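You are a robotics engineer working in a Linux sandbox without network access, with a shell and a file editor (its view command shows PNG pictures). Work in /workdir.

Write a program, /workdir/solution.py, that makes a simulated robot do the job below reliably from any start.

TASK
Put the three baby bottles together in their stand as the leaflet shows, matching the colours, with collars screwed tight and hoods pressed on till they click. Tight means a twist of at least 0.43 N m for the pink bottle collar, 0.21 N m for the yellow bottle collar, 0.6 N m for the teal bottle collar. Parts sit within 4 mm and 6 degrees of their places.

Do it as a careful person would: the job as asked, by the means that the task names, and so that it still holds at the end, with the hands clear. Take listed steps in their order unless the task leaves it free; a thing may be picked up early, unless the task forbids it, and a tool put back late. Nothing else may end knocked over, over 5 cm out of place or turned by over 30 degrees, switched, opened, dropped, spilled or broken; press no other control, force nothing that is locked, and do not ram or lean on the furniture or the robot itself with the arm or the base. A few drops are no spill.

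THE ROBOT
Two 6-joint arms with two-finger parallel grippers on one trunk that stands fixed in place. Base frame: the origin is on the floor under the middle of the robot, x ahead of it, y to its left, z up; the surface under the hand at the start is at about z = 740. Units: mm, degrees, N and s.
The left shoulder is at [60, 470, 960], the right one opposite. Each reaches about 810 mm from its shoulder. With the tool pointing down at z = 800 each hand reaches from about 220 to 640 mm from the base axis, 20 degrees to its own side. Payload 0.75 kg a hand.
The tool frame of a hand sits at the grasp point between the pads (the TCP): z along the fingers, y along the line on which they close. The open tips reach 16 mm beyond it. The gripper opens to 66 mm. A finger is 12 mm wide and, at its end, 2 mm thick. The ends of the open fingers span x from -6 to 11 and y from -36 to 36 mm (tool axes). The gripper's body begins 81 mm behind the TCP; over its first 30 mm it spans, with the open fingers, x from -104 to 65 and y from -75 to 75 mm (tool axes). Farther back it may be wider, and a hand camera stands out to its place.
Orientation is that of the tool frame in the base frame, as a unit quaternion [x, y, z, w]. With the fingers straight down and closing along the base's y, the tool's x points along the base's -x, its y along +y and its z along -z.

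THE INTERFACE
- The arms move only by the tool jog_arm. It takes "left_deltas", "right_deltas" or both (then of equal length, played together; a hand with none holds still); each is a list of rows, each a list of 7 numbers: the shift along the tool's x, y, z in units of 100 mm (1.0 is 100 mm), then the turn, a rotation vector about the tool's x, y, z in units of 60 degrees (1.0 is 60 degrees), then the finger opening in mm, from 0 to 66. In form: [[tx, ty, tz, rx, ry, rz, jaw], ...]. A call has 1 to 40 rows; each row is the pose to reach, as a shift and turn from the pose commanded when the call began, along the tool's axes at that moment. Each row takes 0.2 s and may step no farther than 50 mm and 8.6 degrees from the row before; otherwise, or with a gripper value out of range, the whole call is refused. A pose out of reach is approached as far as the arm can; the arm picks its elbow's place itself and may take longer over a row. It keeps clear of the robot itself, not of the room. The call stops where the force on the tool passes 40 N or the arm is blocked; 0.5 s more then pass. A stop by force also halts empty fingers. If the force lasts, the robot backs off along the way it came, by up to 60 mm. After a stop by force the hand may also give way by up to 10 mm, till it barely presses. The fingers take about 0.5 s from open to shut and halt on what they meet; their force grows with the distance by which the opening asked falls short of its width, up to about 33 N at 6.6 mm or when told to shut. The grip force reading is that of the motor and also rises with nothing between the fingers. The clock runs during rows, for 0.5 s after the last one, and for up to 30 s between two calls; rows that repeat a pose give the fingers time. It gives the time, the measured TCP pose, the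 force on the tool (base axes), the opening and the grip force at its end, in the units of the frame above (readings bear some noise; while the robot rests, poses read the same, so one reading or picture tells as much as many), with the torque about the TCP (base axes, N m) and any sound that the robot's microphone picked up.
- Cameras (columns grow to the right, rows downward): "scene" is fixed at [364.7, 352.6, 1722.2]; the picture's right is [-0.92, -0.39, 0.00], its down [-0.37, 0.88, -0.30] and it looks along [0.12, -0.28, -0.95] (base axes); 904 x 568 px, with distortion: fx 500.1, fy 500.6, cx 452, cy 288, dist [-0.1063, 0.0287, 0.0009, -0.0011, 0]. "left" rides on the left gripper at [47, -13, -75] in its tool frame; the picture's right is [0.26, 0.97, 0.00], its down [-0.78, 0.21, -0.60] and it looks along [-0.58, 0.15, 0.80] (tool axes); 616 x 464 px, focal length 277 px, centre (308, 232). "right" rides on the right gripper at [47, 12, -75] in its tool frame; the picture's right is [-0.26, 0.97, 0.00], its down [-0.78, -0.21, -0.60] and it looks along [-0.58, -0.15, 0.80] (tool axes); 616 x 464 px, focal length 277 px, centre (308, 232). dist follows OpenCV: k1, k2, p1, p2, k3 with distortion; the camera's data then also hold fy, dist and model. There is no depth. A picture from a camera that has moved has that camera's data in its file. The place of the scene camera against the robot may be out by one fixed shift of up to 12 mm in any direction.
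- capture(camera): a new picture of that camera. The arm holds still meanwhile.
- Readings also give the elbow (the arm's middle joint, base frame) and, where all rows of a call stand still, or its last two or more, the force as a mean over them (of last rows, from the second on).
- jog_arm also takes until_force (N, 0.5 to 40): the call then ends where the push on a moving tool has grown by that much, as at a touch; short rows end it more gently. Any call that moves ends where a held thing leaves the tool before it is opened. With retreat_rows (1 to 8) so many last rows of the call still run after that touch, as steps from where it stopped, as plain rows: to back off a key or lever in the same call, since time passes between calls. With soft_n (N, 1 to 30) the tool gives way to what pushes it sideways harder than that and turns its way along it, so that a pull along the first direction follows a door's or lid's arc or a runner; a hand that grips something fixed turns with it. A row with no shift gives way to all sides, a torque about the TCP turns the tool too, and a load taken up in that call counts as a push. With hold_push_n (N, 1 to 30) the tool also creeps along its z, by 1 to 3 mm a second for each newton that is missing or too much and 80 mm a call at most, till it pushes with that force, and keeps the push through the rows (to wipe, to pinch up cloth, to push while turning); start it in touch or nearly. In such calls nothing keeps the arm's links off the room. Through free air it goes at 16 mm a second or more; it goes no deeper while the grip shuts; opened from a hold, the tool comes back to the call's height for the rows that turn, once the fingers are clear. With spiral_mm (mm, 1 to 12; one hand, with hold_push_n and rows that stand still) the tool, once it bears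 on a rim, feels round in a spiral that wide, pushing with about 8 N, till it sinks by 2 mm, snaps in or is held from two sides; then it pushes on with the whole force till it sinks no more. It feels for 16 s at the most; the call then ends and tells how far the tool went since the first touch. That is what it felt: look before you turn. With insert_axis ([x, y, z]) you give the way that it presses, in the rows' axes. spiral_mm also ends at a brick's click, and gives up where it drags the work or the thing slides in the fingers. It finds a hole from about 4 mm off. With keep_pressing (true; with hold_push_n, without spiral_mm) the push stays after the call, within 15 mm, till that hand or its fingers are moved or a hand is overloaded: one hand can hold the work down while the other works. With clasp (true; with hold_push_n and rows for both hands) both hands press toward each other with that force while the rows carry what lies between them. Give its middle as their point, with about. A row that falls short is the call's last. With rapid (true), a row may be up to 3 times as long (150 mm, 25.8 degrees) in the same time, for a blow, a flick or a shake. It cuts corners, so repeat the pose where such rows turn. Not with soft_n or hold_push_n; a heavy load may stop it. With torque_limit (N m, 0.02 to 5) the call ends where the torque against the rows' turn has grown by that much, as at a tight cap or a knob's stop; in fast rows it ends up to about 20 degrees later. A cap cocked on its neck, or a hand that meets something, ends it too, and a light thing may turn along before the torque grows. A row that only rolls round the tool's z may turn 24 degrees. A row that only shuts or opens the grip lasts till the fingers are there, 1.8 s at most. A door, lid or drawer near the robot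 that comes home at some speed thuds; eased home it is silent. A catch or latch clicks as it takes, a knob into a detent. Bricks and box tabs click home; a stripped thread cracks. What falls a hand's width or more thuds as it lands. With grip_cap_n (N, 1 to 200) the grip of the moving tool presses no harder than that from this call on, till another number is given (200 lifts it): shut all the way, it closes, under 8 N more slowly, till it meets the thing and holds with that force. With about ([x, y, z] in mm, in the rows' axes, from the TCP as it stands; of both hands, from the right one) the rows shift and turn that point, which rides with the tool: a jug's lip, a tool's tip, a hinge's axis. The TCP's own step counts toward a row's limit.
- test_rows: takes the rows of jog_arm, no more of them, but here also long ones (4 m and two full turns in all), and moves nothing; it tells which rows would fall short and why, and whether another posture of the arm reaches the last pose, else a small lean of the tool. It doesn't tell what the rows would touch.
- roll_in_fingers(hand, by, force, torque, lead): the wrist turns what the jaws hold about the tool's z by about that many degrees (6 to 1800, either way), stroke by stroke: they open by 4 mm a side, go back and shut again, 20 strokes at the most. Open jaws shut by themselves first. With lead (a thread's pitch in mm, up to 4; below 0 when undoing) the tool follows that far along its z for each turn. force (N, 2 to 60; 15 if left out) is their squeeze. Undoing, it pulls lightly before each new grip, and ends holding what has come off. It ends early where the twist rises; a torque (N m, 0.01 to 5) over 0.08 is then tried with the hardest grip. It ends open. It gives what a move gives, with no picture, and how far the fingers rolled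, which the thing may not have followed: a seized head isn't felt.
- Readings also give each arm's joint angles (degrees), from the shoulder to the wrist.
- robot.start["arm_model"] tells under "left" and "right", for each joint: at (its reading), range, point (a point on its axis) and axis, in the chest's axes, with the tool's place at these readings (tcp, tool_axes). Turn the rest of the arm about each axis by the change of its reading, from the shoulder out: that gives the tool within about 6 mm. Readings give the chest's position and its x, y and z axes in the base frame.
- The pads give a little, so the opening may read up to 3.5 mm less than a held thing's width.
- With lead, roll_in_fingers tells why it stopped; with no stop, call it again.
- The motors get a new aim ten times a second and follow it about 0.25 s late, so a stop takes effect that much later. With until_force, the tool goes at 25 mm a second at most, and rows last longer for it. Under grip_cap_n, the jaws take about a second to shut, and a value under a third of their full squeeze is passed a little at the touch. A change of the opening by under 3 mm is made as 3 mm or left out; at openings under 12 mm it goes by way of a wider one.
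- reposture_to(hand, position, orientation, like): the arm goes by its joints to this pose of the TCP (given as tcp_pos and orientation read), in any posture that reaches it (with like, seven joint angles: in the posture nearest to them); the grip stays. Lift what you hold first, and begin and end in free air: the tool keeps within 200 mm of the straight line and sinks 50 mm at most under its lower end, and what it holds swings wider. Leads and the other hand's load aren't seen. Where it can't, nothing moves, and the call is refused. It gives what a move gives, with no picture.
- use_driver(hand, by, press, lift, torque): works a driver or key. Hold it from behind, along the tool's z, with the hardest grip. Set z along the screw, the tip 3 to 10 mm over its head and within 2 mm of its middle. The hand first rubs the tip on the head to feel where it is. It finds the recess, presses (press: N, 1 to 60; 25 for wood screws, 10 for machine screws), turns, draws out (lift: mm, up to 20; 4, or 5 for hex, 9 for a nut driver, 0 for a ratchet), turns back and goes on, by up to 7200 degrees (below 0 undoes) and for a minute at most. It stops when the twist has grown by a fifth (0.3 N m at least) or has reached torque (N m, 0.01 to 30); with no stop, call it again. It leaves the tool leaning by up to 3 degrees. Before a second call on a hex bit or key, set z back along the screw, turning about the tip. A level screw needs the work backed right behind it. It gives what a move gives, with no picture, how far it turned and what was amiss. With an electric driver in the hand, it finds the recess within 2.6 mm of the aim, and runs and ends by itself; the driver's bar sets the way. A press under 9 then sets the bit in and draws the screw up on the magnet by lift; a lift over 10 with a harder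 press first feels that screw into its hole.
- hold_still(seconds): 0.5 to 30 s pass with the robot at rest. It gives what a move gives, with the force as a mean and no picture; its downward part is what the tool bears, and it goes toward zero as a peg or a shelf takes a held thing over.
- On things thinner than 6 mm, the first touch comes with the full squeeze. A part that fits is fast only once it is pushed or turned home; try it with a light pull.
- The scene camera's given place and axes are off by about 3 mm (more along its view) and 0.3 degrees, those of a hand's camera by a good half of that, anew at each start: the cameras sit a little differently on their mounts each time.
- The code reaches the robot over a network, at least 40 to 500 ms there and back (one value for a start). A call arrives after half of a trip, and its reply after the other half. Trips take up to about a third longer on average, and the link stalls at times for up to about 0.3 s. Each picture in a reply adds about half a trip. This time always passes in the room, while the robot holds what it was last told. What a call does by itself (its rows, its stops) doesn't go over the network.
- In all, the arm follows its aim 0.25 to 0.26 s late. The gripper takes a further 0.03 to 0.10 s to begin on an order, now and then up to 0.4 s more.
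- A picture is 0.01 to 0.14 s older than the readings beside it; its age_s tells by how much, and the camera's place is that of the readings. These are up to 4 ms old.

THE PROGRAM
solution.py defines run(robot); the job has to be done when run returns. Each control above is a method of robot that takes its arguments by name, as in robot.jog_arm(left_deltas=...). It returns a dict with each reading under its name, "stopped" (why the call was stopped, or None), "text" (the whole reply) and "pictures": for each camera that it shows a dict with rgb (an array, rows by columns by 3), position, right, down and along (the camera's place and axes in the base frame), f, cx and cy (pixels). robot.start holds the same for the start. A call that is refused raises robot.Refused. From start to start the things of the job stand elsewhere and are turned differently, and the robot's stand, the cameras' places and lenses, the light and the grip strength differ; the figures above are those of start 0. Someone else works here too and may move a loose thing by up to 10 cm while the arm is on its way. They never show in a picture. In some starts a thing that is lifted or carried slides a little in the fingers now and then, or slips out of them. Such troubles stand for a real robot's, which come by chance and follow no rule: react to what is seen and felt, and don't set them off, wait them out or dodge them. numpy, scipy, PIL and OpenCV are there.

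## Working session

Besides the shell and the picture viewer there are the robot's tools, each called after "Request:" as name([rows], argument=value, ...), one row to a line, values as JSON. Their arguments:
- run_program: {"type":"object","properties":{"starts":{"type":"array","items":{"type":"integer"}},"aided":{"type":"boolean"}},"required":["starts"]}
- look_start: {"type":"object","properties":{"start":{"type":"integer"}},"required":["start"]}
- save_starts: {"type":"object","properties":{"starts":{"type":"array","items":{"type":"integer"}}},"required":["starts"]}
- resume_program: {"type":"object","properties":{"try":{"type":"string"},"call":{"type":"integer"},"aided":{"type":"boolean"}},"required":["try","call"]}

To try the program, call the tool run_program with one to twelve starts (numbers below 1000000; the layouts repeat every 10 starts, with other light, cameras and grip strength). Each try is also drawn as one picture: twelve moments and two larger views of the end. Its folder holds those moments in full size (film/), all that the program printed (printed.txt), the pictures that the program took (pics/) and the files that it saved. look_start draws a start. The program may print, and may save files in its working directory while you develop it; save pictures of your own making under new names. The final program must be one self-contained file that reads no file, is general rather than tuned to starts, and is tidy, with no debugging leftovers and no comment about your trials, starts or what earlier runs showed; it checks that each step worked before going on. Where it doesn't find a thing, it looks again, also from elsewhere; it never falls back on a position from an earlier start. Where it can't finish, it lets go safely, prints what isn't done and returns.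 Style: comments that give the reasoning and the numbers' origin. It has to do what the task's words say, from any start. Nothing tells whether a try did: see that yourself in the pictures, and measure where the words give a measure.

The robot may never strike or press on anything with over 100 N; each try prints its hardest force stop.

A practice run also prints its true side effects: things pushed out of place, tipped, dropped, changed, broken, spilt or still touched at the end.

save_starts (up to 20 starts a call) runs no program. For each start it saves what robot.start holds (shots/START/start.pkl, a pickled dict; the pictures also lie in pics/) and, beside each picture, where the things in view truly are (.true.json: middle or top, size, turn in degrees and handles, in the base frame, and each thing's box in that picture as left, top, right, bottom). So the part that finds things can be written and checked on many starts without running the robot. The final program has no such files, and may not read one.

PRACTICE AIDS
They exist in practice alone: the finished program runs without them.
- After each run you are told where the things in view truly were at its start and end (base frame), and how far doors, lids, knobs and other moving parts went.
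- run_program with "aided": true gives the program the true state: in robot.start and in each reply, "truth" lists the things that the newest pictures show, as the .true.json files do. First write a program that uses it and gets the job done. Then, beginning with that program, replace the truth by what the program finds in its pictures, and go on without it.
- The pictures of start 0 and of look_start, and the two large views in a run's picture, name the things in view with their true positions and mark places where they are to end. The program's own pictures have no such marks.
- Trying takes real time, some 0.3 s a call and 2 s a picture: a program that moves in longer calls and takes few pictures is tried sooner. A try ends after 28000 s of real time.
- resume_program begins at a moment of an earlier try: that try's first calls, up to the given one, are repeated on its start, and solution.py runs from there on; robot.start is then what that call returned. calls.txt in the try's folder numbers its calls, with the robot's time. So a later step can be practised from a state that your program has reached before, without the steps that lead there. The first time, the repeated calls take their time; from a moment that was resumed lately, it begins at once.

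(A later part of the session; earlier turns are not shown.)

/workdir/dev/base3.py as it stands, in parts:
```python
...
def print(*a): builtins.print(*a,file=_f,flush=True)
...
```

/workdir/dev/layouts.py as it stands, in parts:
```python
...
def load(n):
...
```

View /workdir/tmp/a.png

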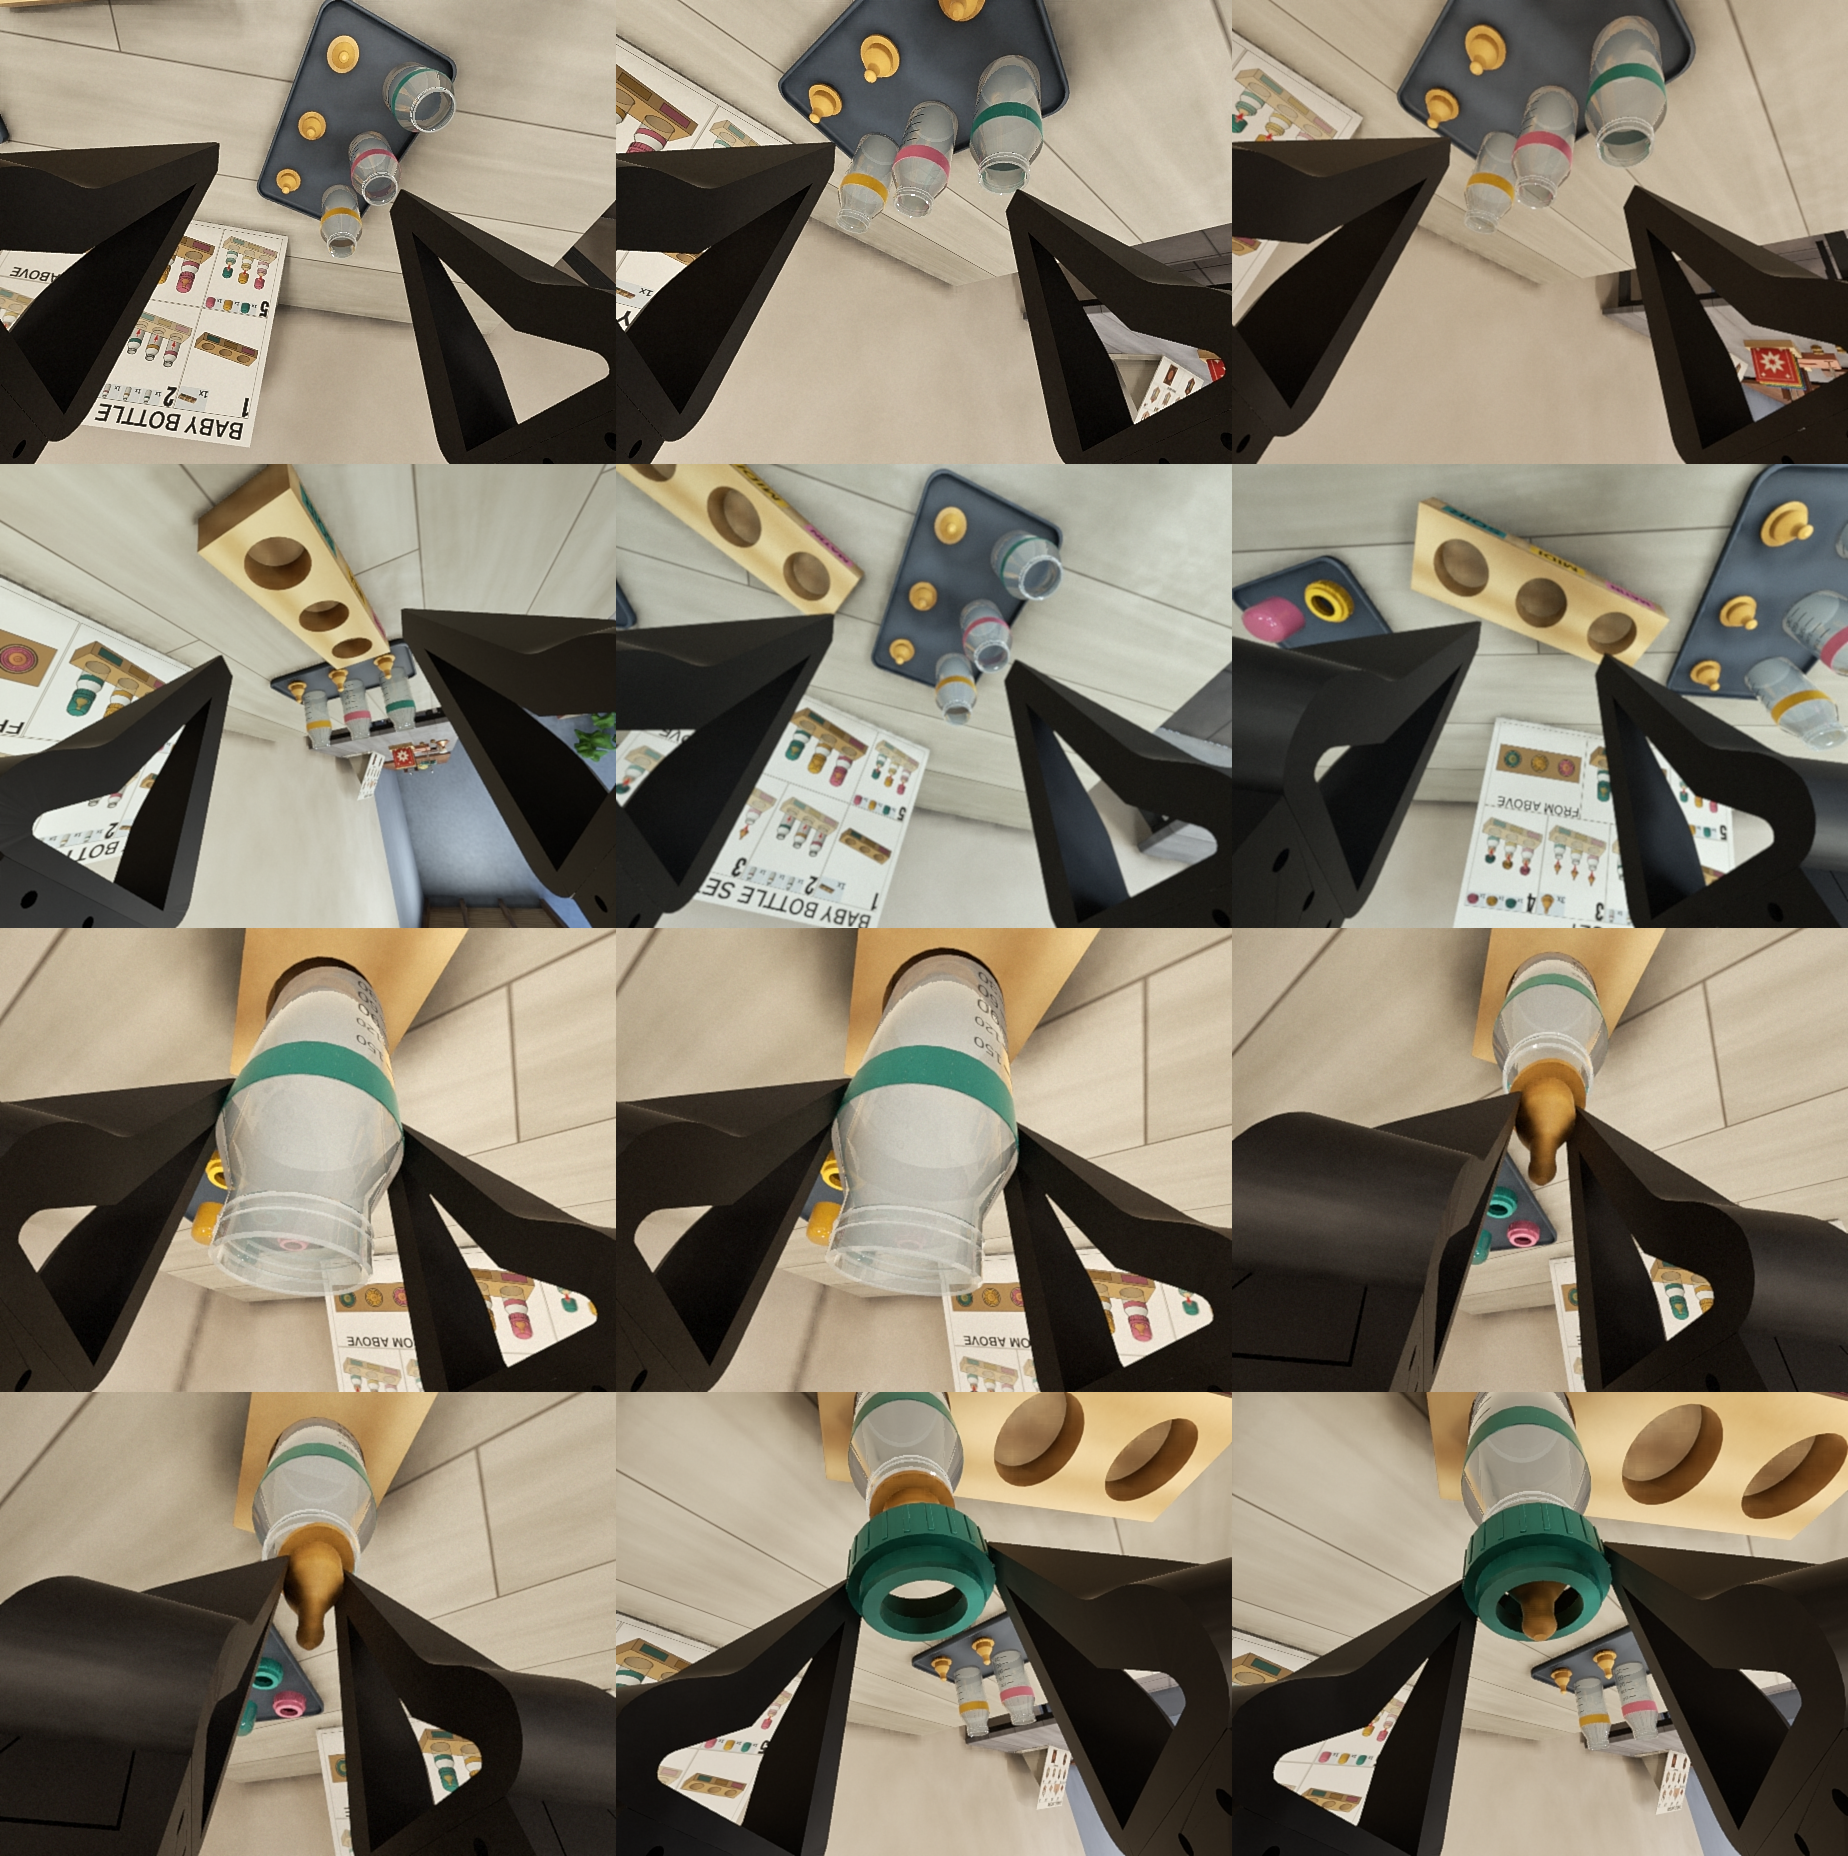

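```bash
cd /workdir && ls && cat src/a_head.py src/b_arm.py
```

```text
dev
pics
runs
shots
solution.py
src
start0
tmp
"""Assembles three baby bottles in their stand.

Lengths are in mm and in the base frame; angles are in radians unless a name or a comment says degrees.
"""
import cv2
import numpy as np
from scipy.spatial.transform import Rotation

DEG = np.pi / 180
UP = np.array([0., 0., 1.])


class Failed(Exception):
    """A step did not work; the text says which and why."""


def norm(v):
    return np.linalg.norm(v, axis=-1)


def unit(v):
    return v / (norm(v)[..., None] + 1e-12)


def turn(vector):
    return Rotation.from_rotvec(vector).as_matrix()


def turn_vector(matrix):
    return Rotation.from_matrix(matrix).as_rotvec()


def about_z(angle):
    return turn(np.multiply.outer(angle, UP))


def about_y(angle):
    return turn(np.multiply.outer(angle, [0., 1., 0.]))


def pointing(yaw, tilt):
    """Tool axes with the fingers down, then swung by tilt toward the heading yaw; they close across that heading."""
    return about_z(yaw) @ about_y(np.pi - np.asarray(tilt))


def heading(v):
    return np.arctan2(v[..., 1], v[..., 0])


def wrap(angle):
    return (angle + np.pi) % (2 * np.pi) - np.pi


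# ---------------------------------------------------------------------------------------------------------- arms

class Arm:
    """One arm: its kinematics, what the pictures have taught about its errors, and its moves.

    Joint angles are kept in a plain z-y-y-z-y-z form, which has a closed inverse. `read` are the angles at the
    motors, `q` the true ones.
    """
    # Friction lets a joint rest anywhere in a band round its command. Half widths and middles of these bands, as
    # small steps of the joints to and fro show them; one shoulder carries the whole arm and has the widest.
    BAND = np.array([.17, 1.05, .40, .25, .12, .20]) * DEG
    BAND_MIDDLE = np.array([0, .5, -.2, 0, .3, 0]) * DEG

    def __init__(self, robot, name):
        self.robot, self.name = robot, name
        model = robot.start['arm_model'][name]
        chest, origin = np.transpose(robot.start['chest axes']), robot.start['chest position']
        self.used = [i for i, (low, high) in enumerate(model['range']) if high > low]
        points = np.array(model['point'])[self.used] @ chest.T + origin
        tcp = chest @ model['tcp'] + origin
        self.shoulder = points[1]
        self.links = norm(np.diff([points[1], points[2], points[4], tcp], axis=0))
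        # Errors, filled in from pictures: joint offsets, sag per lever arm, shift of the base.
        self.offset, self.sag, self.shift = np.zeros(6), np.zeros(6), np.zeros(3)
        q = self.inverse(tcp, chest @ np.transpose(model['tool_axes']))
        self.sign = np.sign(np.sum(self.chain(q)[3] * (np.array(model['axis'])[self.used] @ chest.T), axis=1))
        self.zero = q - self.sign * np.radians(model['at'])[self.used]
        self.limits = np.sort(self.zero + self.sign * np.radians(model['range'])[self.used].T, axis=0)
        self.lag = np.zeros(6)          # where each joint stands in its friction band
        self.jaw = 66.
        self.held = None
        self.note(robot.start)

    def chain(self, q):
        """TCP, tool axes, and a point on and the direction of each joint axis, for one or many postures."""
        q = np.asarray(q)
        frame, point, points, axes = np.eye(3), self.shoulder + np.zeros(q.shape[:-1] + (3,)), [], []
        for i, length in enumerate((0, self.links[0], self.links[1], 0, 0, self.links[2])):
            pitch = i in (1, 2, 4)
            frame = frame @ (about_y if pitch else about_z)(q[..., i])
            points.append(point)
            axes.append(frame[..., 1 if pitch else 2])
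            point = point + length * frame[..., 2]
        return point, frame, np.stack(points, -2), np.stack(axes, -2)

    def jacobian(self, q):
        tcp, _, points, axes = self.chain(q)
        return np.concatenate([np.cross(axes, tcp[..., None, :] - points), axes], -1).swapaxes(-1, -2)

    def inverse(self, tcp, axes):
        """The elbow-up posture with the forearm rolled least; nan where the pose is out of reach."""
        upper, fore, hand = self.links
        wrist = tcp - hand * axes[..., 2] - self.shoulder - self.shift
        span = norm(wrist)
        bend = (span ** 2 - upper ** 2 - fore ** 2) / (2 * upper * fore)
        elbow = np.arccos(np.where(abs(bend) <= 1, bend, np.nan))
        lean = np.arccos(wrist[..., 2] / span) - np.arctan2(fore * np.sin(elbow), upper + fore * np.cos(elbow))
        waist = heading(wrist)
        rest = (about_z(waist) @ about_y(np.nan_to_num(lean + elbow))).swapaxes(-1, -2) @ axes
        roll = (heading(rest[..., 2]) + np.pi / 2) % np.pi - np.pi / 2
        rest = about_z(-roll) @ rest
        pitch = np.arctan2(rest[..., 0, 2], rest[..., 2, 2])
        return np.stack([waist, lean, elbow, roll, pitch, np.arctan2(rest[..., 1, 0], rest[..., 1, 1])], -1)

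    def error(self, q):
        """True minus read joint angles. A joint sags with the lever of the hand's weight about it."""
        return self.offset + self.sag * self.jacobian(q)[..., 2, :]

    @property
    def q(self):
        return self.read + self.error(self.read)

    def pose(self, q=None):
        tcp, axes = self.chain(self.q if q is None else q)[:2]
        return tcp + self.shift, axes

    def note(self, reply):
        """Takes in a reply. Joint and tool readings are both rounded, so the two are averaged by their steps."""
        get = lambda key: np.array(reply[f'{self.name}_{key}'], float)
        q = self.zero + self.sign * np.radians(get('joint angles'))[self.used]
        tcp, axes = self.chain(q)[:2]
        miss = np.r_[get('tcp_pos') - tcp, turn_vector(Rotation.from_quat(get('orientation')).as_matrix() @ axes.T)]
        weight = 1 / np.repeat([.15, .055 * DEG], 3)
        jac = self.jacobian(q) * weight[:, None]
        self.read = q + np.linalg.solve(jac.T @ jac + np.eye(6) / (.03 * DEG) ** 2, jac.T @ (weight * miss))
        self.force, self.torque, self.gap = get('wrist_force'), get('wrist_torque'), float(get('finger_gap'))
        self.reply = reply

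    def jog(self, rows, **options):
        self.note(self.robot.jog_arm(**{f'{self.name}_deltas': np.asarray(rows, float).tolist()}, **options))
        return self.reply['stopped']

    def command(self, aims, **options):
        """Sends motor aims as rows. Returns why the call was stopped, or None."""
        before, aim = self.read, self.read - self.lag - self.BAND_MIDDLE
        start, start_axes = self.chain(aim)[:2]
        tcp, axes = self.chain(aims)[:2]
        rows = np.c_[(tcp - start) @ start_axes / 100, turn_vector(start_axes.T @ axes) / (60 * DEG),
                     np.full(len(aims), self.jaw)]
        stopped = self.jog(rows, **options)
        # After a stop the robot aims at where it stands.
        self.lag = np.zeros(6) if stopped else self.lag + self.read - before - (aims[-1] - aim)
        return stopped

    def follow(self, path, free=True):
        """Runs through true postures, aiming ahead of each joint by its friction band."""
        for piece in np.array_split(path, 1 + len(path) // 36):
            before, lag, aims = self.read, self.lag, []
            wanted = piece - self.error(piece)
            steps = np.diff(np.vstack([before, wanted]), axis=0)
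            for q, step in zip(wanted, steps):
                # The factor crosses a band within a twelfth of its width, so a joint that hardly moves is left be.
                lag = np.clip(lag - 12 * step, -self.BAND, self.BAND)
                aims.append(q - lag - self.BAND_MIDDLE)
            stopped = self.command(np.array(aims + aims[-1:]))
            if stopped:
                return stopped
            if free:
                moved = (self.read - before) * np.sign(steps[-1]) > .25 * DEG
                self.lag = np.where(moved, -np.sign(steps[-1]) * self.BAND, np.clip(self.lag, -self.BAND, self.BAND))
        return None

    def line(self, start, tcp, axes, step=15.):
        """Postures along a straight line from the posture start to a pose."""
        first, first_axes = self.pose(start)
        swing = turn_vector(axes @ first_axes.T)
        count = int(max(norm(tcp - first) / step, norm(swing) / (4 * DEG))) + 1
        t = np.arange(1, count + 1)[:, None] / count
        return self.inverse(first + t * (tcp - first), turn(t * swing) @ first_axes)

    def sweep(self, start, end):
        """Postures along a straight line of the joints, in steps of at most 30 mm and 6 degrees of the tool."""
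        tcp, axes = self.chain(np.linspace(start, end, 21))[:2]
        turns = norm(turn_vector(axes[1:] @ axes[:-1].swapaxes(1, 2)))
        count = int(20 * max(norm(np.diff(tcp, axis=0)).max() / 30, turns.max() / (6 * DEG))) + 1
        return np.linspace(start, end, count + 1)[1:]

    def grip(self, jaw, **options):
        self.jaw, before = jaw, self.read
        self.jog([[0, 0, 0, 0, 0, 0, jaw]] * 3, **options)
        self.lag = self.lag + self.read - before
```

```bash
cd /workdir && cat dev/s1.py dev/harness.py dev/layouts.py && cat dev/vis0.py
```

```text
def run(robot):
    L,R=Arm(robot,'left'),Arm(robot,'right')
    def go(a,p,yaw,tilt,jaw=66):
        q=a.inverse(np.array(p,float),pointing(yaw*DEG,tilt*DEG))
        if np.isnan(q).any(): dbg('unreachable',p); return
        a.jaw=jaw; st=a.follow(a.sweep(a.q,q)); dbg(a.name,p,a.pose()[0]-p,st)
        return True
    def view(a,tgt,d,yaw,tilt,jaw=66):
        O=pointing(yaw*DEG,tilt*DEG); p=np.array(tgt,float)-O@(np.array([47,0,-75])+d*unit(np.array([-.3,0,1])))
        p[2]=max(p[2],940 if a is L else 900)
        if go(a,p,yaw,tilt,jaw): robot.capture(camera=a.name)
    go(L,[300,500,1020],5,0); go(R,[300,-500,1020],-5,0); tr=robot.capture(camera='scene')['truth']
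    get=lambda n:np.mean([t['centre'] for t in tr if n in t['name']],axis=0)
    lt,rt,st=get('teat'),get('collar'),get('stand')
    view(L,lt,380,-10,0); view(L,lt,300,-60,10,30); view(L,lt+[0,60,40],260,20,25); view(L,st,330,-30,5,45); view(L,st,280,-100,0); view(L,(st+lt)/2,360,-20,-15)
    view(L,lt,260,-10,35); go(L,[300,500,1020],5,0)
    view(R,rt,380,10,0); view(R,rt,280,70,10,30); view(R,rt-[0,60,0],240,-20,25); view(R,st,380,40,15,45); view(R,st,330,70,35); view(R,rt,260,30,-15); view(R,rt,220,20,35)
# ---- development harness (not part of the final program)
import pickle, builtins, time, traceback
np.set_printoptions(suppress=True, linewidth=220, precision=1)
_log = open('log.txt', 'w')
def dbg(*a): builtins.print(*a, file=_log, flush=True)
class Spy:
    def __init__(s, robot):
        s._r = robot; s.start = robot.start; s.Refused = robot.Refused; s.calls = []; s.n = 0; s.last = robot.start; s.truth = None
    def __getattr__(s, name):
        def call(**kw):
            r = getattr(s._r, name)(**kw); s.n += 1
            keep = dict(r)
            if r.get('pictures'): keep['pictures'] = {k: {**v, 'rgb': cv2.imencode('.png', v['rgb'])[1]} for k, v in r['pictures'].items()}; s.truth = r.get('truth')
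            if name != 'capture': s.last = r
            s.calls.append((name, kw, keep)); return r
        return call
_run = run
def run(robot):
    spy = Spy(robot); globals()['SPY'] = spy
    try: _run(spy)
    except BaseException: dbg(traceback.format_exc()); raise
    finally: pickle.dump((robot.start, spy.calls), open('calls.pkl', 'wb'))
import json,numpy as np,cv2
def load(n):
    out={}
    for k in (n,n+10):
      for cam in ('scene','left','right'):
        d=json.load(open(f'/workdir/shots/{k}/pics/000_{cam}.true.json'))
        for t in (d if isinstance(d,list) else d['things']):
            key=(t['name'],round(t['centre'][0]/20),round(t['centre'][1]/20))
            if not any(o['name']==t['name'] and np.hypot(*np.subtract(o['centre'],t['centre'])[:2])<15 for o in out.values()): out[key]=t
    return list(out.values())
def px(p): return (int(200-p[1]/3),int(340-p[0]/3))
def draw(things):
    im=np.full((340,400,3),255,np.uint8)
    for s in (470,-470):
        cv2.circle(im,px((60,s)),3,(0,0,0),-1)
        cv2.circle(im,px((60,s)),575//3,(200,200,200),1); cv2.circle(im,px((60,s)),670//3,(230,230,230),1)
    cv2.line(im,px((175,600)),px((175,-600)),(0,0,0),1)
    for t in things:
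        c=np.array(t['centre'][:2]); a=np.radians(t['yaw']); R=np.array([[np.cos(a),-np.sin(a)],[np.sin(a),np.cos(a)]])
        col={'pink':(180,105,255),'yell':(0,200,230),'teal':(160,160,0)}.get(t['name'][:4],(90,90,90))
        if any(k in t['name'] for k in('tray','stand','leaflet')):
            P=np.array([[1,1],[-1,1],[-1,-1],[1,-1]])*np.array(t['size'][:2])/2@R.T+c; cv2.polylines(im,[np.array([px(p) for p in P])],True,col,1)
        else: cv2.circle(im,px(c),int(t['size'][0]/6),col,-1 if 'hood' in t['name'] or 'baby' in t['name'] else 1)
    return im
if __name__=='__main__':
    ims=[draw(load(n)) for n in range(10)]
    for n,i in enumerate(ims): cv2.putText(i,str(n),(5,20),0,.7,(0,0,255),2)
    ims+=[ims[0]*0+255]*2
    cv2.imwrite('/workdir/tmp/a.png',np.vstack([np.hstack(ims[k:k+4]) for k in(0,4,8)]))
import numpy as np, cv2
from scipy.spatial.transform import Rotation as Rot
from scipy.ndimage import map_coordinates
from kin import rotv, logR
G=dict(col_r=23.7,col_h=13.,sp_r=19.5,hole=13.,hood_r0=23.,hood_r1=22.,hood_z1=33.,hood_r2=19.5,hood_z2=40.,hood_r3=14.,
       plug=13.,fl_z0=6.,fl_z1=9.,body=12.,body_z=19.,nip=5.,nip_z=30.,band0=72.,band1=85.,band_r=27.,well=29.5,pitch=86.,tray_r=18.,tray_w=85.,tray_l=130.,tray_h=13.,st_l=135.,st_w=42.)
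def profile(kind,g=G):
    if kind=='collar': return [(0,0),(g['col_r'],0),(g['col_r'],g['col_h']),(g['sp_r'],g['col_h']),(g['sp_r'],19),(g['sp_r']-1,20),(0,20)]
    if kind=='hood': return [(0,0),(g['hood_r0'],0),(g['hood_r1'],g['hood_z1']),(g['hood_r2'],g['hood_z2']),(g['hood_r3'],43),(0,43)]
    if kind=='teat': return [(0,0),(g['plug'],0),(g['plug'],g['fl_z0']),(17.5,g['fl_z0']),(17.5,g['fl_z1']),(g['body'],g['fl_z1']),(g['body'],g['body_z']),(g['nip'],g['nip_z']),(g['nip'],39),(g['nip']*.7,42),(0,43)]
    if kind=='bottle': return [(0,0),(27,0),(27,87),(17.5,106),(17.5,118),(0,118)]
W={'pink':(1,-1,0),'yellow':(1,0,-1),'teal':(-1,1,0),'teat':(1,0,-1),'dark':(-.33,-.34,-.33),'wood':(1,0,-1),'light':(.33,.34,.33)}
class Cam:
    def __init__(s,pic):
        s.rgb=pic['rgb']; s.c=np.array(pic['position'],float); s.R=Rot.from_matrix(np.array([pic['right'],pic['down'],pic['along']]).T).as_matrix()
        s.f=np.array([pic['f'],pic.get('fy',pic['f'])]); s.o=np.array([pic['cx'],pic['cy']])-0.5; s.dist=pic.get('dist'); s.h,s.w=s.rgb.shape[:2]
        s.img=cv2.GaussianBlur(s.rgb.astype(np.float32),(0,0),0.7)
    def proj(s,P):
        X=(P-s.c)@s.R; z=np.maximum(X[...,2:],5); x=X[...,:2]/z
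        if s.dist is not None:
            k1,k2,p1,p2,k3=s.dist; r2=np.minimum((x**2).sum(-1,keepdims=True),2); a,b=x[...,:1],x[...,1:]
            x=x*(1+k1*r2+k2*r2**2+k3*r2**3)+np.concatenate([2*p1*a*b+p2*(r2+2*a*a),p1*(r2+2*b*b)+2*p2*a*b],-1)
        return x*s.f+s.o
def ring(r,z,a): return np.c_[r*np.cos(a),r*np.sin(a),np.full(len(a),z)]
def radial(a,nr=1,nz=0): return np.c_[nr*np.cos(a),nr*np.sin(a),np.full(len(a),nz)]
def rrect(g,z,n=None):
    r=g['tray_r'];P=[];N=[]
    for k,(sx,sy) in enumerate(((1,1),(-1,1),(-1,-1),(1,-1))):
        a=np.radians(90*k+np.linspace(0,90,5)); c=np.array([sx*(g['tray_w']-r),sy*(g['tray_l']-r),0]); P.append(ring(r,z,a)+c); N.append(radial(a))
    Q=[];M=[]
    for k in range(4):
        Q.append(P[k]);M.append(N[k]); t=np.linspace(0,1,16)[1:-1,None]; Q.append(P[k][-1]*(1-t)+P[(k+1)%4][0]*t); M.append(np.repeat(N[k][-1:],14,0))
    return np.vstack(Q),np.vstack(M)
def outline(kind,col,C,g=G):
    """local points, tangents, colour functional, valid, type (0 silhouette, 1 inner)"""
    out=[]
    def add(P,T,w,ok,inner): out.append((P,T,np.repeat([W[w]],len(P),0)*1.0,np.broadcast_to(ok,len(P)),np.full(len(P),inner)))
    a=np.arange(48)*np.pi/24; d=np.hypot(*C[:2]); f0=np.arctan2(C[1],C[0]); tan=np.c_[-np.sin(a),np.cos(a),0*a]
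    if kind in('collar','hood','teat'):
        pr=np.array(profile(kind,g),float); front=[]
        for (r0,z0),(r1,z1) in zip(pr,pr[1:]):
            nr,nz=z1-z0,r0-r1; front.append(nr*(d*np.cos(a-f0)-r0)+nz*(C[2]-z0)>0)
            if nr>0.5:
                k=(r0-nz*(C[2]-z0)/nr)/d; n=int(np.ceil(nr/4)) if g is G or True else 0; n=4; t=(np.arange(n)+.5)/n
                for sg in (1,-1):
                    f=f0+sg*np.arccos(np.clip(k,-1,1)); r=r0+t*(r1-r0)
                    add(np.c_[r*np.cos(f),r*np.sin(f),z0+t*nr],np.repeat([[-nz*np.cos(f)*-sg,-nz*np.sin(f)*-sg,nr*-sg]],n,0)*-1,col,(abs(k)<1)&(nr>3),0)
        for i in range(1,len(pr)-1):
            sg=np.where(front[i],1,-1)[:,None]; add(ring(*pr[i],a),tan*sg,col,front[i-1]!=front[i],0)
        if kind=='collar': add(ring(g['hole'],20,a),-tan,'light',True,1)
    if kind=='bottle':
        ok=(d*np.cos(a-f0)-27)>0.25*d
        add(ring(g['band_r'],g['band0'],a),tan,col,ok,1); add(ring(g['band_r'],g['band1'],a),-tan,col,ok,1)
    if kind=='tray':
        P,N=rrect(g,g['tray_h']); add(P,np.c_[-N[:,1],N[:,0],0*N[:,0]],'dark',((C-P)*N).sum(1)<0.15*np.linalg.norm(C-P,axis=1),0)
    if kind=='stand':
        for k in(-1,0,1): add(ring(g['well'],36,a)+[k*g['pitch'],0,0],-tan,'light',True,1)
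        cs=np.array([[1,1],[-1,1],[-1,-1],[1,-1]])*[g['st_l'],g['st_w']]
        for k in range(4):
            A,B=cs[k],cs[(k+1)%4]; n=30 if k%2==0 else 12; t=(np.arange(n)[:,None]+.5)/n; xy=A+t*(B-A); T=np.r_[B-A,0]; fr=np.dot([T[1],-T[0]],C[:2]-A)>0
            add(np.c_[xy,np.full(n,36)],np.repeat([T],n,0),'light' if fr else 'wood',True,int(fr))
            add(np.c_[xy,np.full(n,0)],np.repeat([T],n,0),'wood',fr,0)
    return [np.concatenate(x) for x in zip(*out)]
def hulls(kind):
    a=np.arange(24)*np.pi/12
    if kind=='tray': return [np.vstack([rrect(G,0)[0],rrect(G,14)[0]])]
    if kind=='stand': return [np.array([[x*135,y*42,z] for x in(-1,1) for y in(-1,1) for z in(0,36)],float)]
    pr=profile(kind); return [np.vstack([ring(*p,a),ring(*q,a)]) for p,q in zip(pr,pr[1:]) if q[1]>p[1]]
def labels(cam,things):
    lab=np.full((cam.h,cam.w),-1,np.int32)
    order=sorted(range(len(things)),key=lambda i:(things[i]['kind']!='tray',-np.linalg.norm((things[i]['p']-cam.c)[:2])))
    for i in order:
        t=things[i]
        for H in hulls(t['kind']):
            P=H@t['R'].T+t['p']
            if ((P-cam.c)@cam.R[:,2]).max()<10: continue
            cv2.fillConvexPoly(lab,cv2.convexHull(np.clip(cam.proj(P)*8,-1e5,1e5).astype(np.int32)),i,shift=3)
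    return lab,np.argsort(order)
def samples(cam,things,mask=None):
    lab,rank=labels(cam,things); out=[]
    if mask is not None: lab[mask]=len(things)
    rank=np.r_[rank,999,-1]
    for i,t in enumerate(things):
        P,T,w,ok,inner=outline(t['kind'],t['col'],(cam.c-t['p'])@t['R'])
        Pw=P@t['R'].T+t['p']; u=cam.proj(Pw); T=T/np.linalg.norm(T,axis=1)[:,None]; tn=cam.proj(Pw+0.1*T@t['R'].T)-u; tn/=np.linalg.norm(tn,axis=1)[:,None]+1e-9
        n=np.c_[-tn[:,1],tn[:,0]]
        ok=ok&((Pw-cam.c)@cam.R[:,2]>20)&(u>5).all(1)&(u[:,0]<cam.w-6)&(u[:,1]<cam.h-6)
        def at(v): v=np.clip(np.round(v).astype(int),0,[cam.w-1,cam.h-1]); return lab[v[:,1],v[:,0]]
        li,lo=at(u-2*n),at(u+2.5*n)
        ok&=(li==i)&np.where(inner==1,lo==i,(rank[lo]<rank[i]))
        k=np.nonzero(ok)[0]; out.append((np.full(len(k),i),k,Pw[k],u[k],n[k],w[k]))
    return [np.concatenate(x) for x in zip(*out)]
def search(cam,u,n,w,L):
    s=np.arange(-L-1,L+1.01,0.5); xy=(u[:,None]+s[None,:,None]*n[:,None]).astype(np.float32)
    v=(cv2.remap(cam.img,xy[...,0],xy[...,1],cv2.INTER_LINEAR,borderMode=cv2.BORDER_REPLICATE)*w[:,None]).sum(-1)
    g=v[:,:-2]-v[:,2:]; s=s[1:-1]; k=np.clip((g*np.exp(-.5*(s/(1.2*L))**2)).argmax(1),1,len(s)-2); r=np.arange(len(u))
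    a,b,c=g[r,k-1],g[r,k],g[r,k+1]; off=s[k]+0.5*np.clip(0.5*(a-c)/np.minimum(a-2*b+c,-1e-6),-1,1)
    return off,np.where((b>=a)&(b>=c),b,0)
def fitcam(cam,things,mask=None,sp=15,sr=5):
    c0,R0=cam.c.copy(),cam.R.copy()
    for L in (16,12,8,6,4,3,2,2):
        i,k,P,u,n,w=samples(cam,things,mask)
        if len(u)<20: return None
        off,g=search(cam,u,n,w,L); ok=g>4; P,u,n,off,g=P[ok],u[ok],n[ok],off[ok],g[ok]; tg=u+off[:,None]*n
        for it in range(4):
            u=cam.proj(P); r=((tg-u)*n).sum(1); J=[]
            for e in np.eye(3): J.append(((cam.proj(P-0.01*e)-u)*n).sum(1)/0.01)
            for e in np.eye(3): J.append(((cam.proj(P-1e-5*np.cross(e,P-cam.c))-u)*n).sum(1)/1e-5)
            J=np.array(J).T; sg=max(0.4,L/4); wt=np.minimum(g/15,1)/(1+(r/sg)**2)**2/sg**2/4
            Pi=np.diag(np.r_[[sp**-2.]*3,[np.radians(sr)**-2]*3]); H=J.T@(J*wt[:,None])+Pi
            d=np.linalg.solve(H,J.T@(wt*r)+Pi@np.r_[c0-cam.c,logR(R0@cam.R.T)]); cam.c=cam.c+d[:3]; cam.R=rotv(d[3:])@cam.R
    return dict(n=len(r),inl=(abs(r)<1).mean(),sd=np.sqrt(np.diag(np.linalg.inv(H))),i=i[ok],k=k[ok],tg=tg,nrm=n,g=g,r=r)
def coarse(cam,things,mask=None,rng=8):
    R0=cam.R.copy(); best=(-1,None)
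    i,k,P,u,n,w=samples(cam,things,None)
    if len(u)<20: return
    im=cv2.GaussianBlur(cam.img,(0,0),2)
    for a in np.arange(-rng,rng+.1,1):
      for b in np.arange(-rng,rng+.1,1):
        for c in (-4,-2,0,2,4):
            cam.R=R0@rotv(np.radians([a,b,c])); u=cam.proj(P); xy=np.stack([u-2*n,u+2*n],1).astype(np.float32)
            v=(cv2.remap(im,xy[...,0],xy[...,1],cv2.INTER_LINEAR,borderMode=cv2.BORDER_REPLICATE)*w[:,None]).sum(-1); sc=np.clip(v[:,0]-v[:,1],-10,30).mean()
            if sc>best[0]: best=(sc,cam.R)
    cam.R=best[1] if best[1] is not None else R0
def from_truth(tr):
    out=[]
    for t in tr:
        nm=t['name']; kind=[k for k in('stand','tray','collar','hood','teat','bottle',nm) if k in nm][0]
        if kind=='leaflet': continue
        col=[c for c in('pink','yellow','teal','teat','') if c in nm][0]
        out.append(dict(kind=kind,col=col,p=np.array([*t['centre'][:2],t['foot_top_z'][0]]),R=Rot.from_euler('z',t['yaw'],degrees=True).as_matrix()))
    return out
def draw(cam,things,mask=None,sc=2):
    im=cv2.resize(cam.rgb,None,fx=sc,fy=sc,interpolation=cv2.INTER_CUBIC); i,k,P,u,n,w=samples(cam,things,mask)
    for a,b in zip(u,n):
        a=(a+.5)*sc-.5; cv2.line(im,tuple((a*8).astype(int)),tuple(((a+3*b)*8).astype(int)),(0,0,255),1,shift=3); cv2.circle(im,tuple((a*8).astype(int)),8,(255,0,0),-1,shift=3)
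    return im
```

```bash
cd /workdir && cat dev/mont.py; ls runs; cat runs/014_start1/log.txt; python3 - <<'E'
import pickle,json
st,calls=pickle.load(open('runs/014_start1/calls.pkl','rb'))
print(st.keys())
print({k:(v if k!='rgb' else v.shape) for k,v in st['pictures']['scene'].items()})
print({k:(v if k!='rgb' else v.shape) for k,v in st['pictures']['left'].items()})
for n,kw,r in calls[:6]:
    print(n,[k for k in kw], list(r.keys()))
print(json.dumps(calls[2][2]['truth'][:5]))
print([t['name'] for t in calls[2][2]['truth']])
E
```

```text
import sys
from PIL import Image, ImageDraw
def mont(files,out,cols=3,scale=1.0,crop=None):
    ims=[Image.open(f).convert('RGB') for f in files]
    if crop: ims=[i.crop(crop) for i in ims]
    ims=[i.resize((int(i.width*scale),int(i.height*scale)),Image.LANCZOS) for i in ims]
    w=max(i.width for i in ims); h=max(i.height for i in ims)
    W=Image.new('RGB',(w*cols,h*((len(ims)+cols-1)//cols)))
    for j,i in enumerate(ims):
        ImageDraw.Draw(i).text((3,3),files[j].split('/')[-1],fill=(255,0,255))
        W.paste(i,((j%cols)*w,(j//cols)*h))
    W.save(out)
if __name__=='__main__':
    mont(sys.argv[4:],sys.argv[1],int(sys.argv[2]),float(sys.argv[3]))
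002_start0
003_start0
004_start0
005_start0
006_start0
007_start0
008_start0
009_start0
010_start0
011_start0
012_start0
013_start0
014_start1
014_start10
014_start2
014_start3
014_start4
014_start5
014_start6
014_start7
014_start8
014_start9
left [300, 500, 1020] [-0.7  1.5  2. ] None
right [300, -500, 1020] [ 0.3 -0.4 -1.1] None
unreachable [ 595.4  341.8 1055. ]
left [618.9 396.4 968.3] [ -0.   -2.5 -10.5] None
left [564.  357.3 952. ] [ 0.1  2.1 -1.3] None
left [444.5 137.3 994. ] [-1.  -0.2  3.2] None
left [509.8 135.9 951.2] [ 0.7  1.  -4. ] None
unreachable [ 594.7  211.8 1037.2]
left [536.  352.3 940. ] [ 0.6  0.3 -0. ] None
left [300, 500, 1020] [-0.6 -1.3  2. ] None
right [ 373.4 -108.1 1044. ] [ 0.4  0.2 -6. ] None
right [ 411.9 -159.8  939.4] [-0.5  0.8 -0.2] None
right [ 354.5 -128.1  900. ] [ 0.  -0.6  1.4] None
right [ 400.7   16.3 1021. ] [ 0.2  1.6 -1.4] None
right [443.3 -63.8 928.1] [-1.7 -1.8 -1.3] None
unreachable [450.5 -88.2 930.3]
right [ 349.  -128.5  900. ] [2.6 2.  3.4] None
dict_keys(['stopped', 'text', 'clock', 'left_tcp_pos', 'left_orientation', 'left_wrist_force', 'left_wrist_torque', 'left_finger_gap', 'left_grip_force', 'left_joint angles', 'left_elbow', 'right_tcp_pos', 'right_orientation', 'right_wrist_force', 'right_wrist_torque', 'right_finger_gap', 'right_grip_force', 'right_joint angles', 'right_elbow', 'chest position', 'chest axes', 'truth', 'pictures', 'arm_model'])
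{'position': array([ 298.8,  221.2, 1826.1]), 'right': array([-0.4153, -0.9097,  0.    ]), 'down': array([-0.8786,  0.401 , -0.2593]), 'along': array([ 0.2359, -0.1077, -0.9658]), 'f': 600.7, 'cx': 452.0, 'cy': 288.0, 'fy': 601.3, 'dist': array([-0.1063,  0.0287,  0.0009, -0.0011,  0.    ]), 'model': 'radial', 'age_s': 0.094, 'rgb': (568, 904, 3)}
{'position': array([ 418.3,  324.9, 1080.8]), 'right': array([-0.2569,  0.9664,  0.0065]), 'down': array([0.7832, 0.2043, 0.5872]), 'along': array([ 0.5661,  0.156 , -0.8094]), 'f': 277.3, 'cx': 308.0, 'cy': 232.0, 'age_s': 0.118, 'rgb': (464, 616, 3)}
jog_arm ['left_deltas'] ['stopped', 'text', 'clock', 'left_tcp_pos', 'left_orientation', 'left_wrist_force', 'left_wrist_torque', 'left_finger_gap', 'left_grip_force', 'left_joint angles', 'left_elbow', 'right_tcp_pos', 'right_orientation', 'right_wrist_force', 'right_wrist_torque', 'right_finger_gap', 'right_grip_force', 'right_joint angles', 'right_elbow', "left joints allow a turn about the tool's z of", 'chest position', 'chest axes', 'truth', 'pictures']
jog_arm ['right_deltas'] ['stopped', 'text', 'clock', 'left_tcp_pos', 'left_orientation', 'left_wrist_force', 'left_wrist_torque', 'left_finger_gap', 'left_grip_force', 'left_joint angles', 'left_elbow', 'right_tcp_pos', 'right_orientation', 'right_wrist_force', 'right_wrist_torque', 'right_finger_gap', 'right_grip_force', 'right_joint angles', 'right_elbow', "right joints allow a turn about the tool's z of", 'chest position', 'chest axes', 'truth', 'pictures']
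capture ['camera'] ['stopped', 'text', 'taken', 'truth', 'pictures']
jog_arm ['left_deltas'] ['stopped', 'text', 'clock', 'left_tcp_pos', 'left_orientation', 'left_wrist_force', 'left_wrist_torque', 'left_finger_gap', 'left_grip_force', 'left_joint angles', 'left_elbow', 'right_tcp_pos', 'right_orientation', 'right_wrist_force', 'right_wrist_torque', 'right_finger_gap', 'right_grip_force', 'right_joint angles', 'right_elbow', "left joints allow a turn about the tool's z of", 'chest position', 'chest axes', 'truth', 'pictures']
capture ['camera'] ['stopped', 'text', 'taken', 'truth', 'pictures']
jog_arm ['left_deltas'] ['stopped', 'text', 'clock', 'left_tcp_pos', 'left_orientation', 'left_wrist_force', 'left_wrist_torque', 'left_finger_gap', 'left_grip_force', 'left_joint angles', 'left_elbow', 'right_tcp_pos', 'right_orientation', 'right_wrist_force', 'right_wrist_torque', 'right_finger_gap', 'right_grip_force', 'right_joint angles', 'right_elbow', "left joints allow a turn about the tool's z of", 'chest position', 'chest axes', 'truth', 'pictures']
[{"name": "wooden bottle stand", "centre": [504.0, 103.0, 758.0], "size": [270.0, 84.0, 36.0], "yaw": -75.0, "tilt": 0, "foot_top_z": [740.0, 776.0]}, {"name": "pink baby bottle", "centre": [676.0, 413.0, 804.0], "size": [54.0, 54.0, 118.0], "yaw": -104.0, "tilt": 0, "foot_top_z": [745.0, 863.0]}, {"name": "bottle teat", "centre": [574.0, 351.0, 766.0], "size": [35.0, 35.0, 43.0], "yaw": -104.0, "tilt": 0, "foot_top_z": [745.0, 788.0]}, {"name": "yellow baby bottle", "centre": [759.0, 393.0, 804.0], "size": [54.0, 54.0, 118.0], "yaw": -79.0, "tilt": 0, "foot_top_z": [745.0, 863.0]}, {"name": "bottle teat", "centre": [657.0, 331.0, 766.0], "size": [35.0, 35.0, 43.0], "yaw": -104.0, "tilt": 0, "foot_top_z": [745.0, 788.0]}]
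['wooden bottle stand', 'pink baby bottle', 'bottle teat', 'yellow baby bottle', 'bottle teat', 'teal baby bottle', 'bottle teat', 'pink bottle collar', 'pink bottle hood', 'yellow bottle collar', 'yellow bottle hood', 'teal bottle collar', 'teal bottle hood']
```

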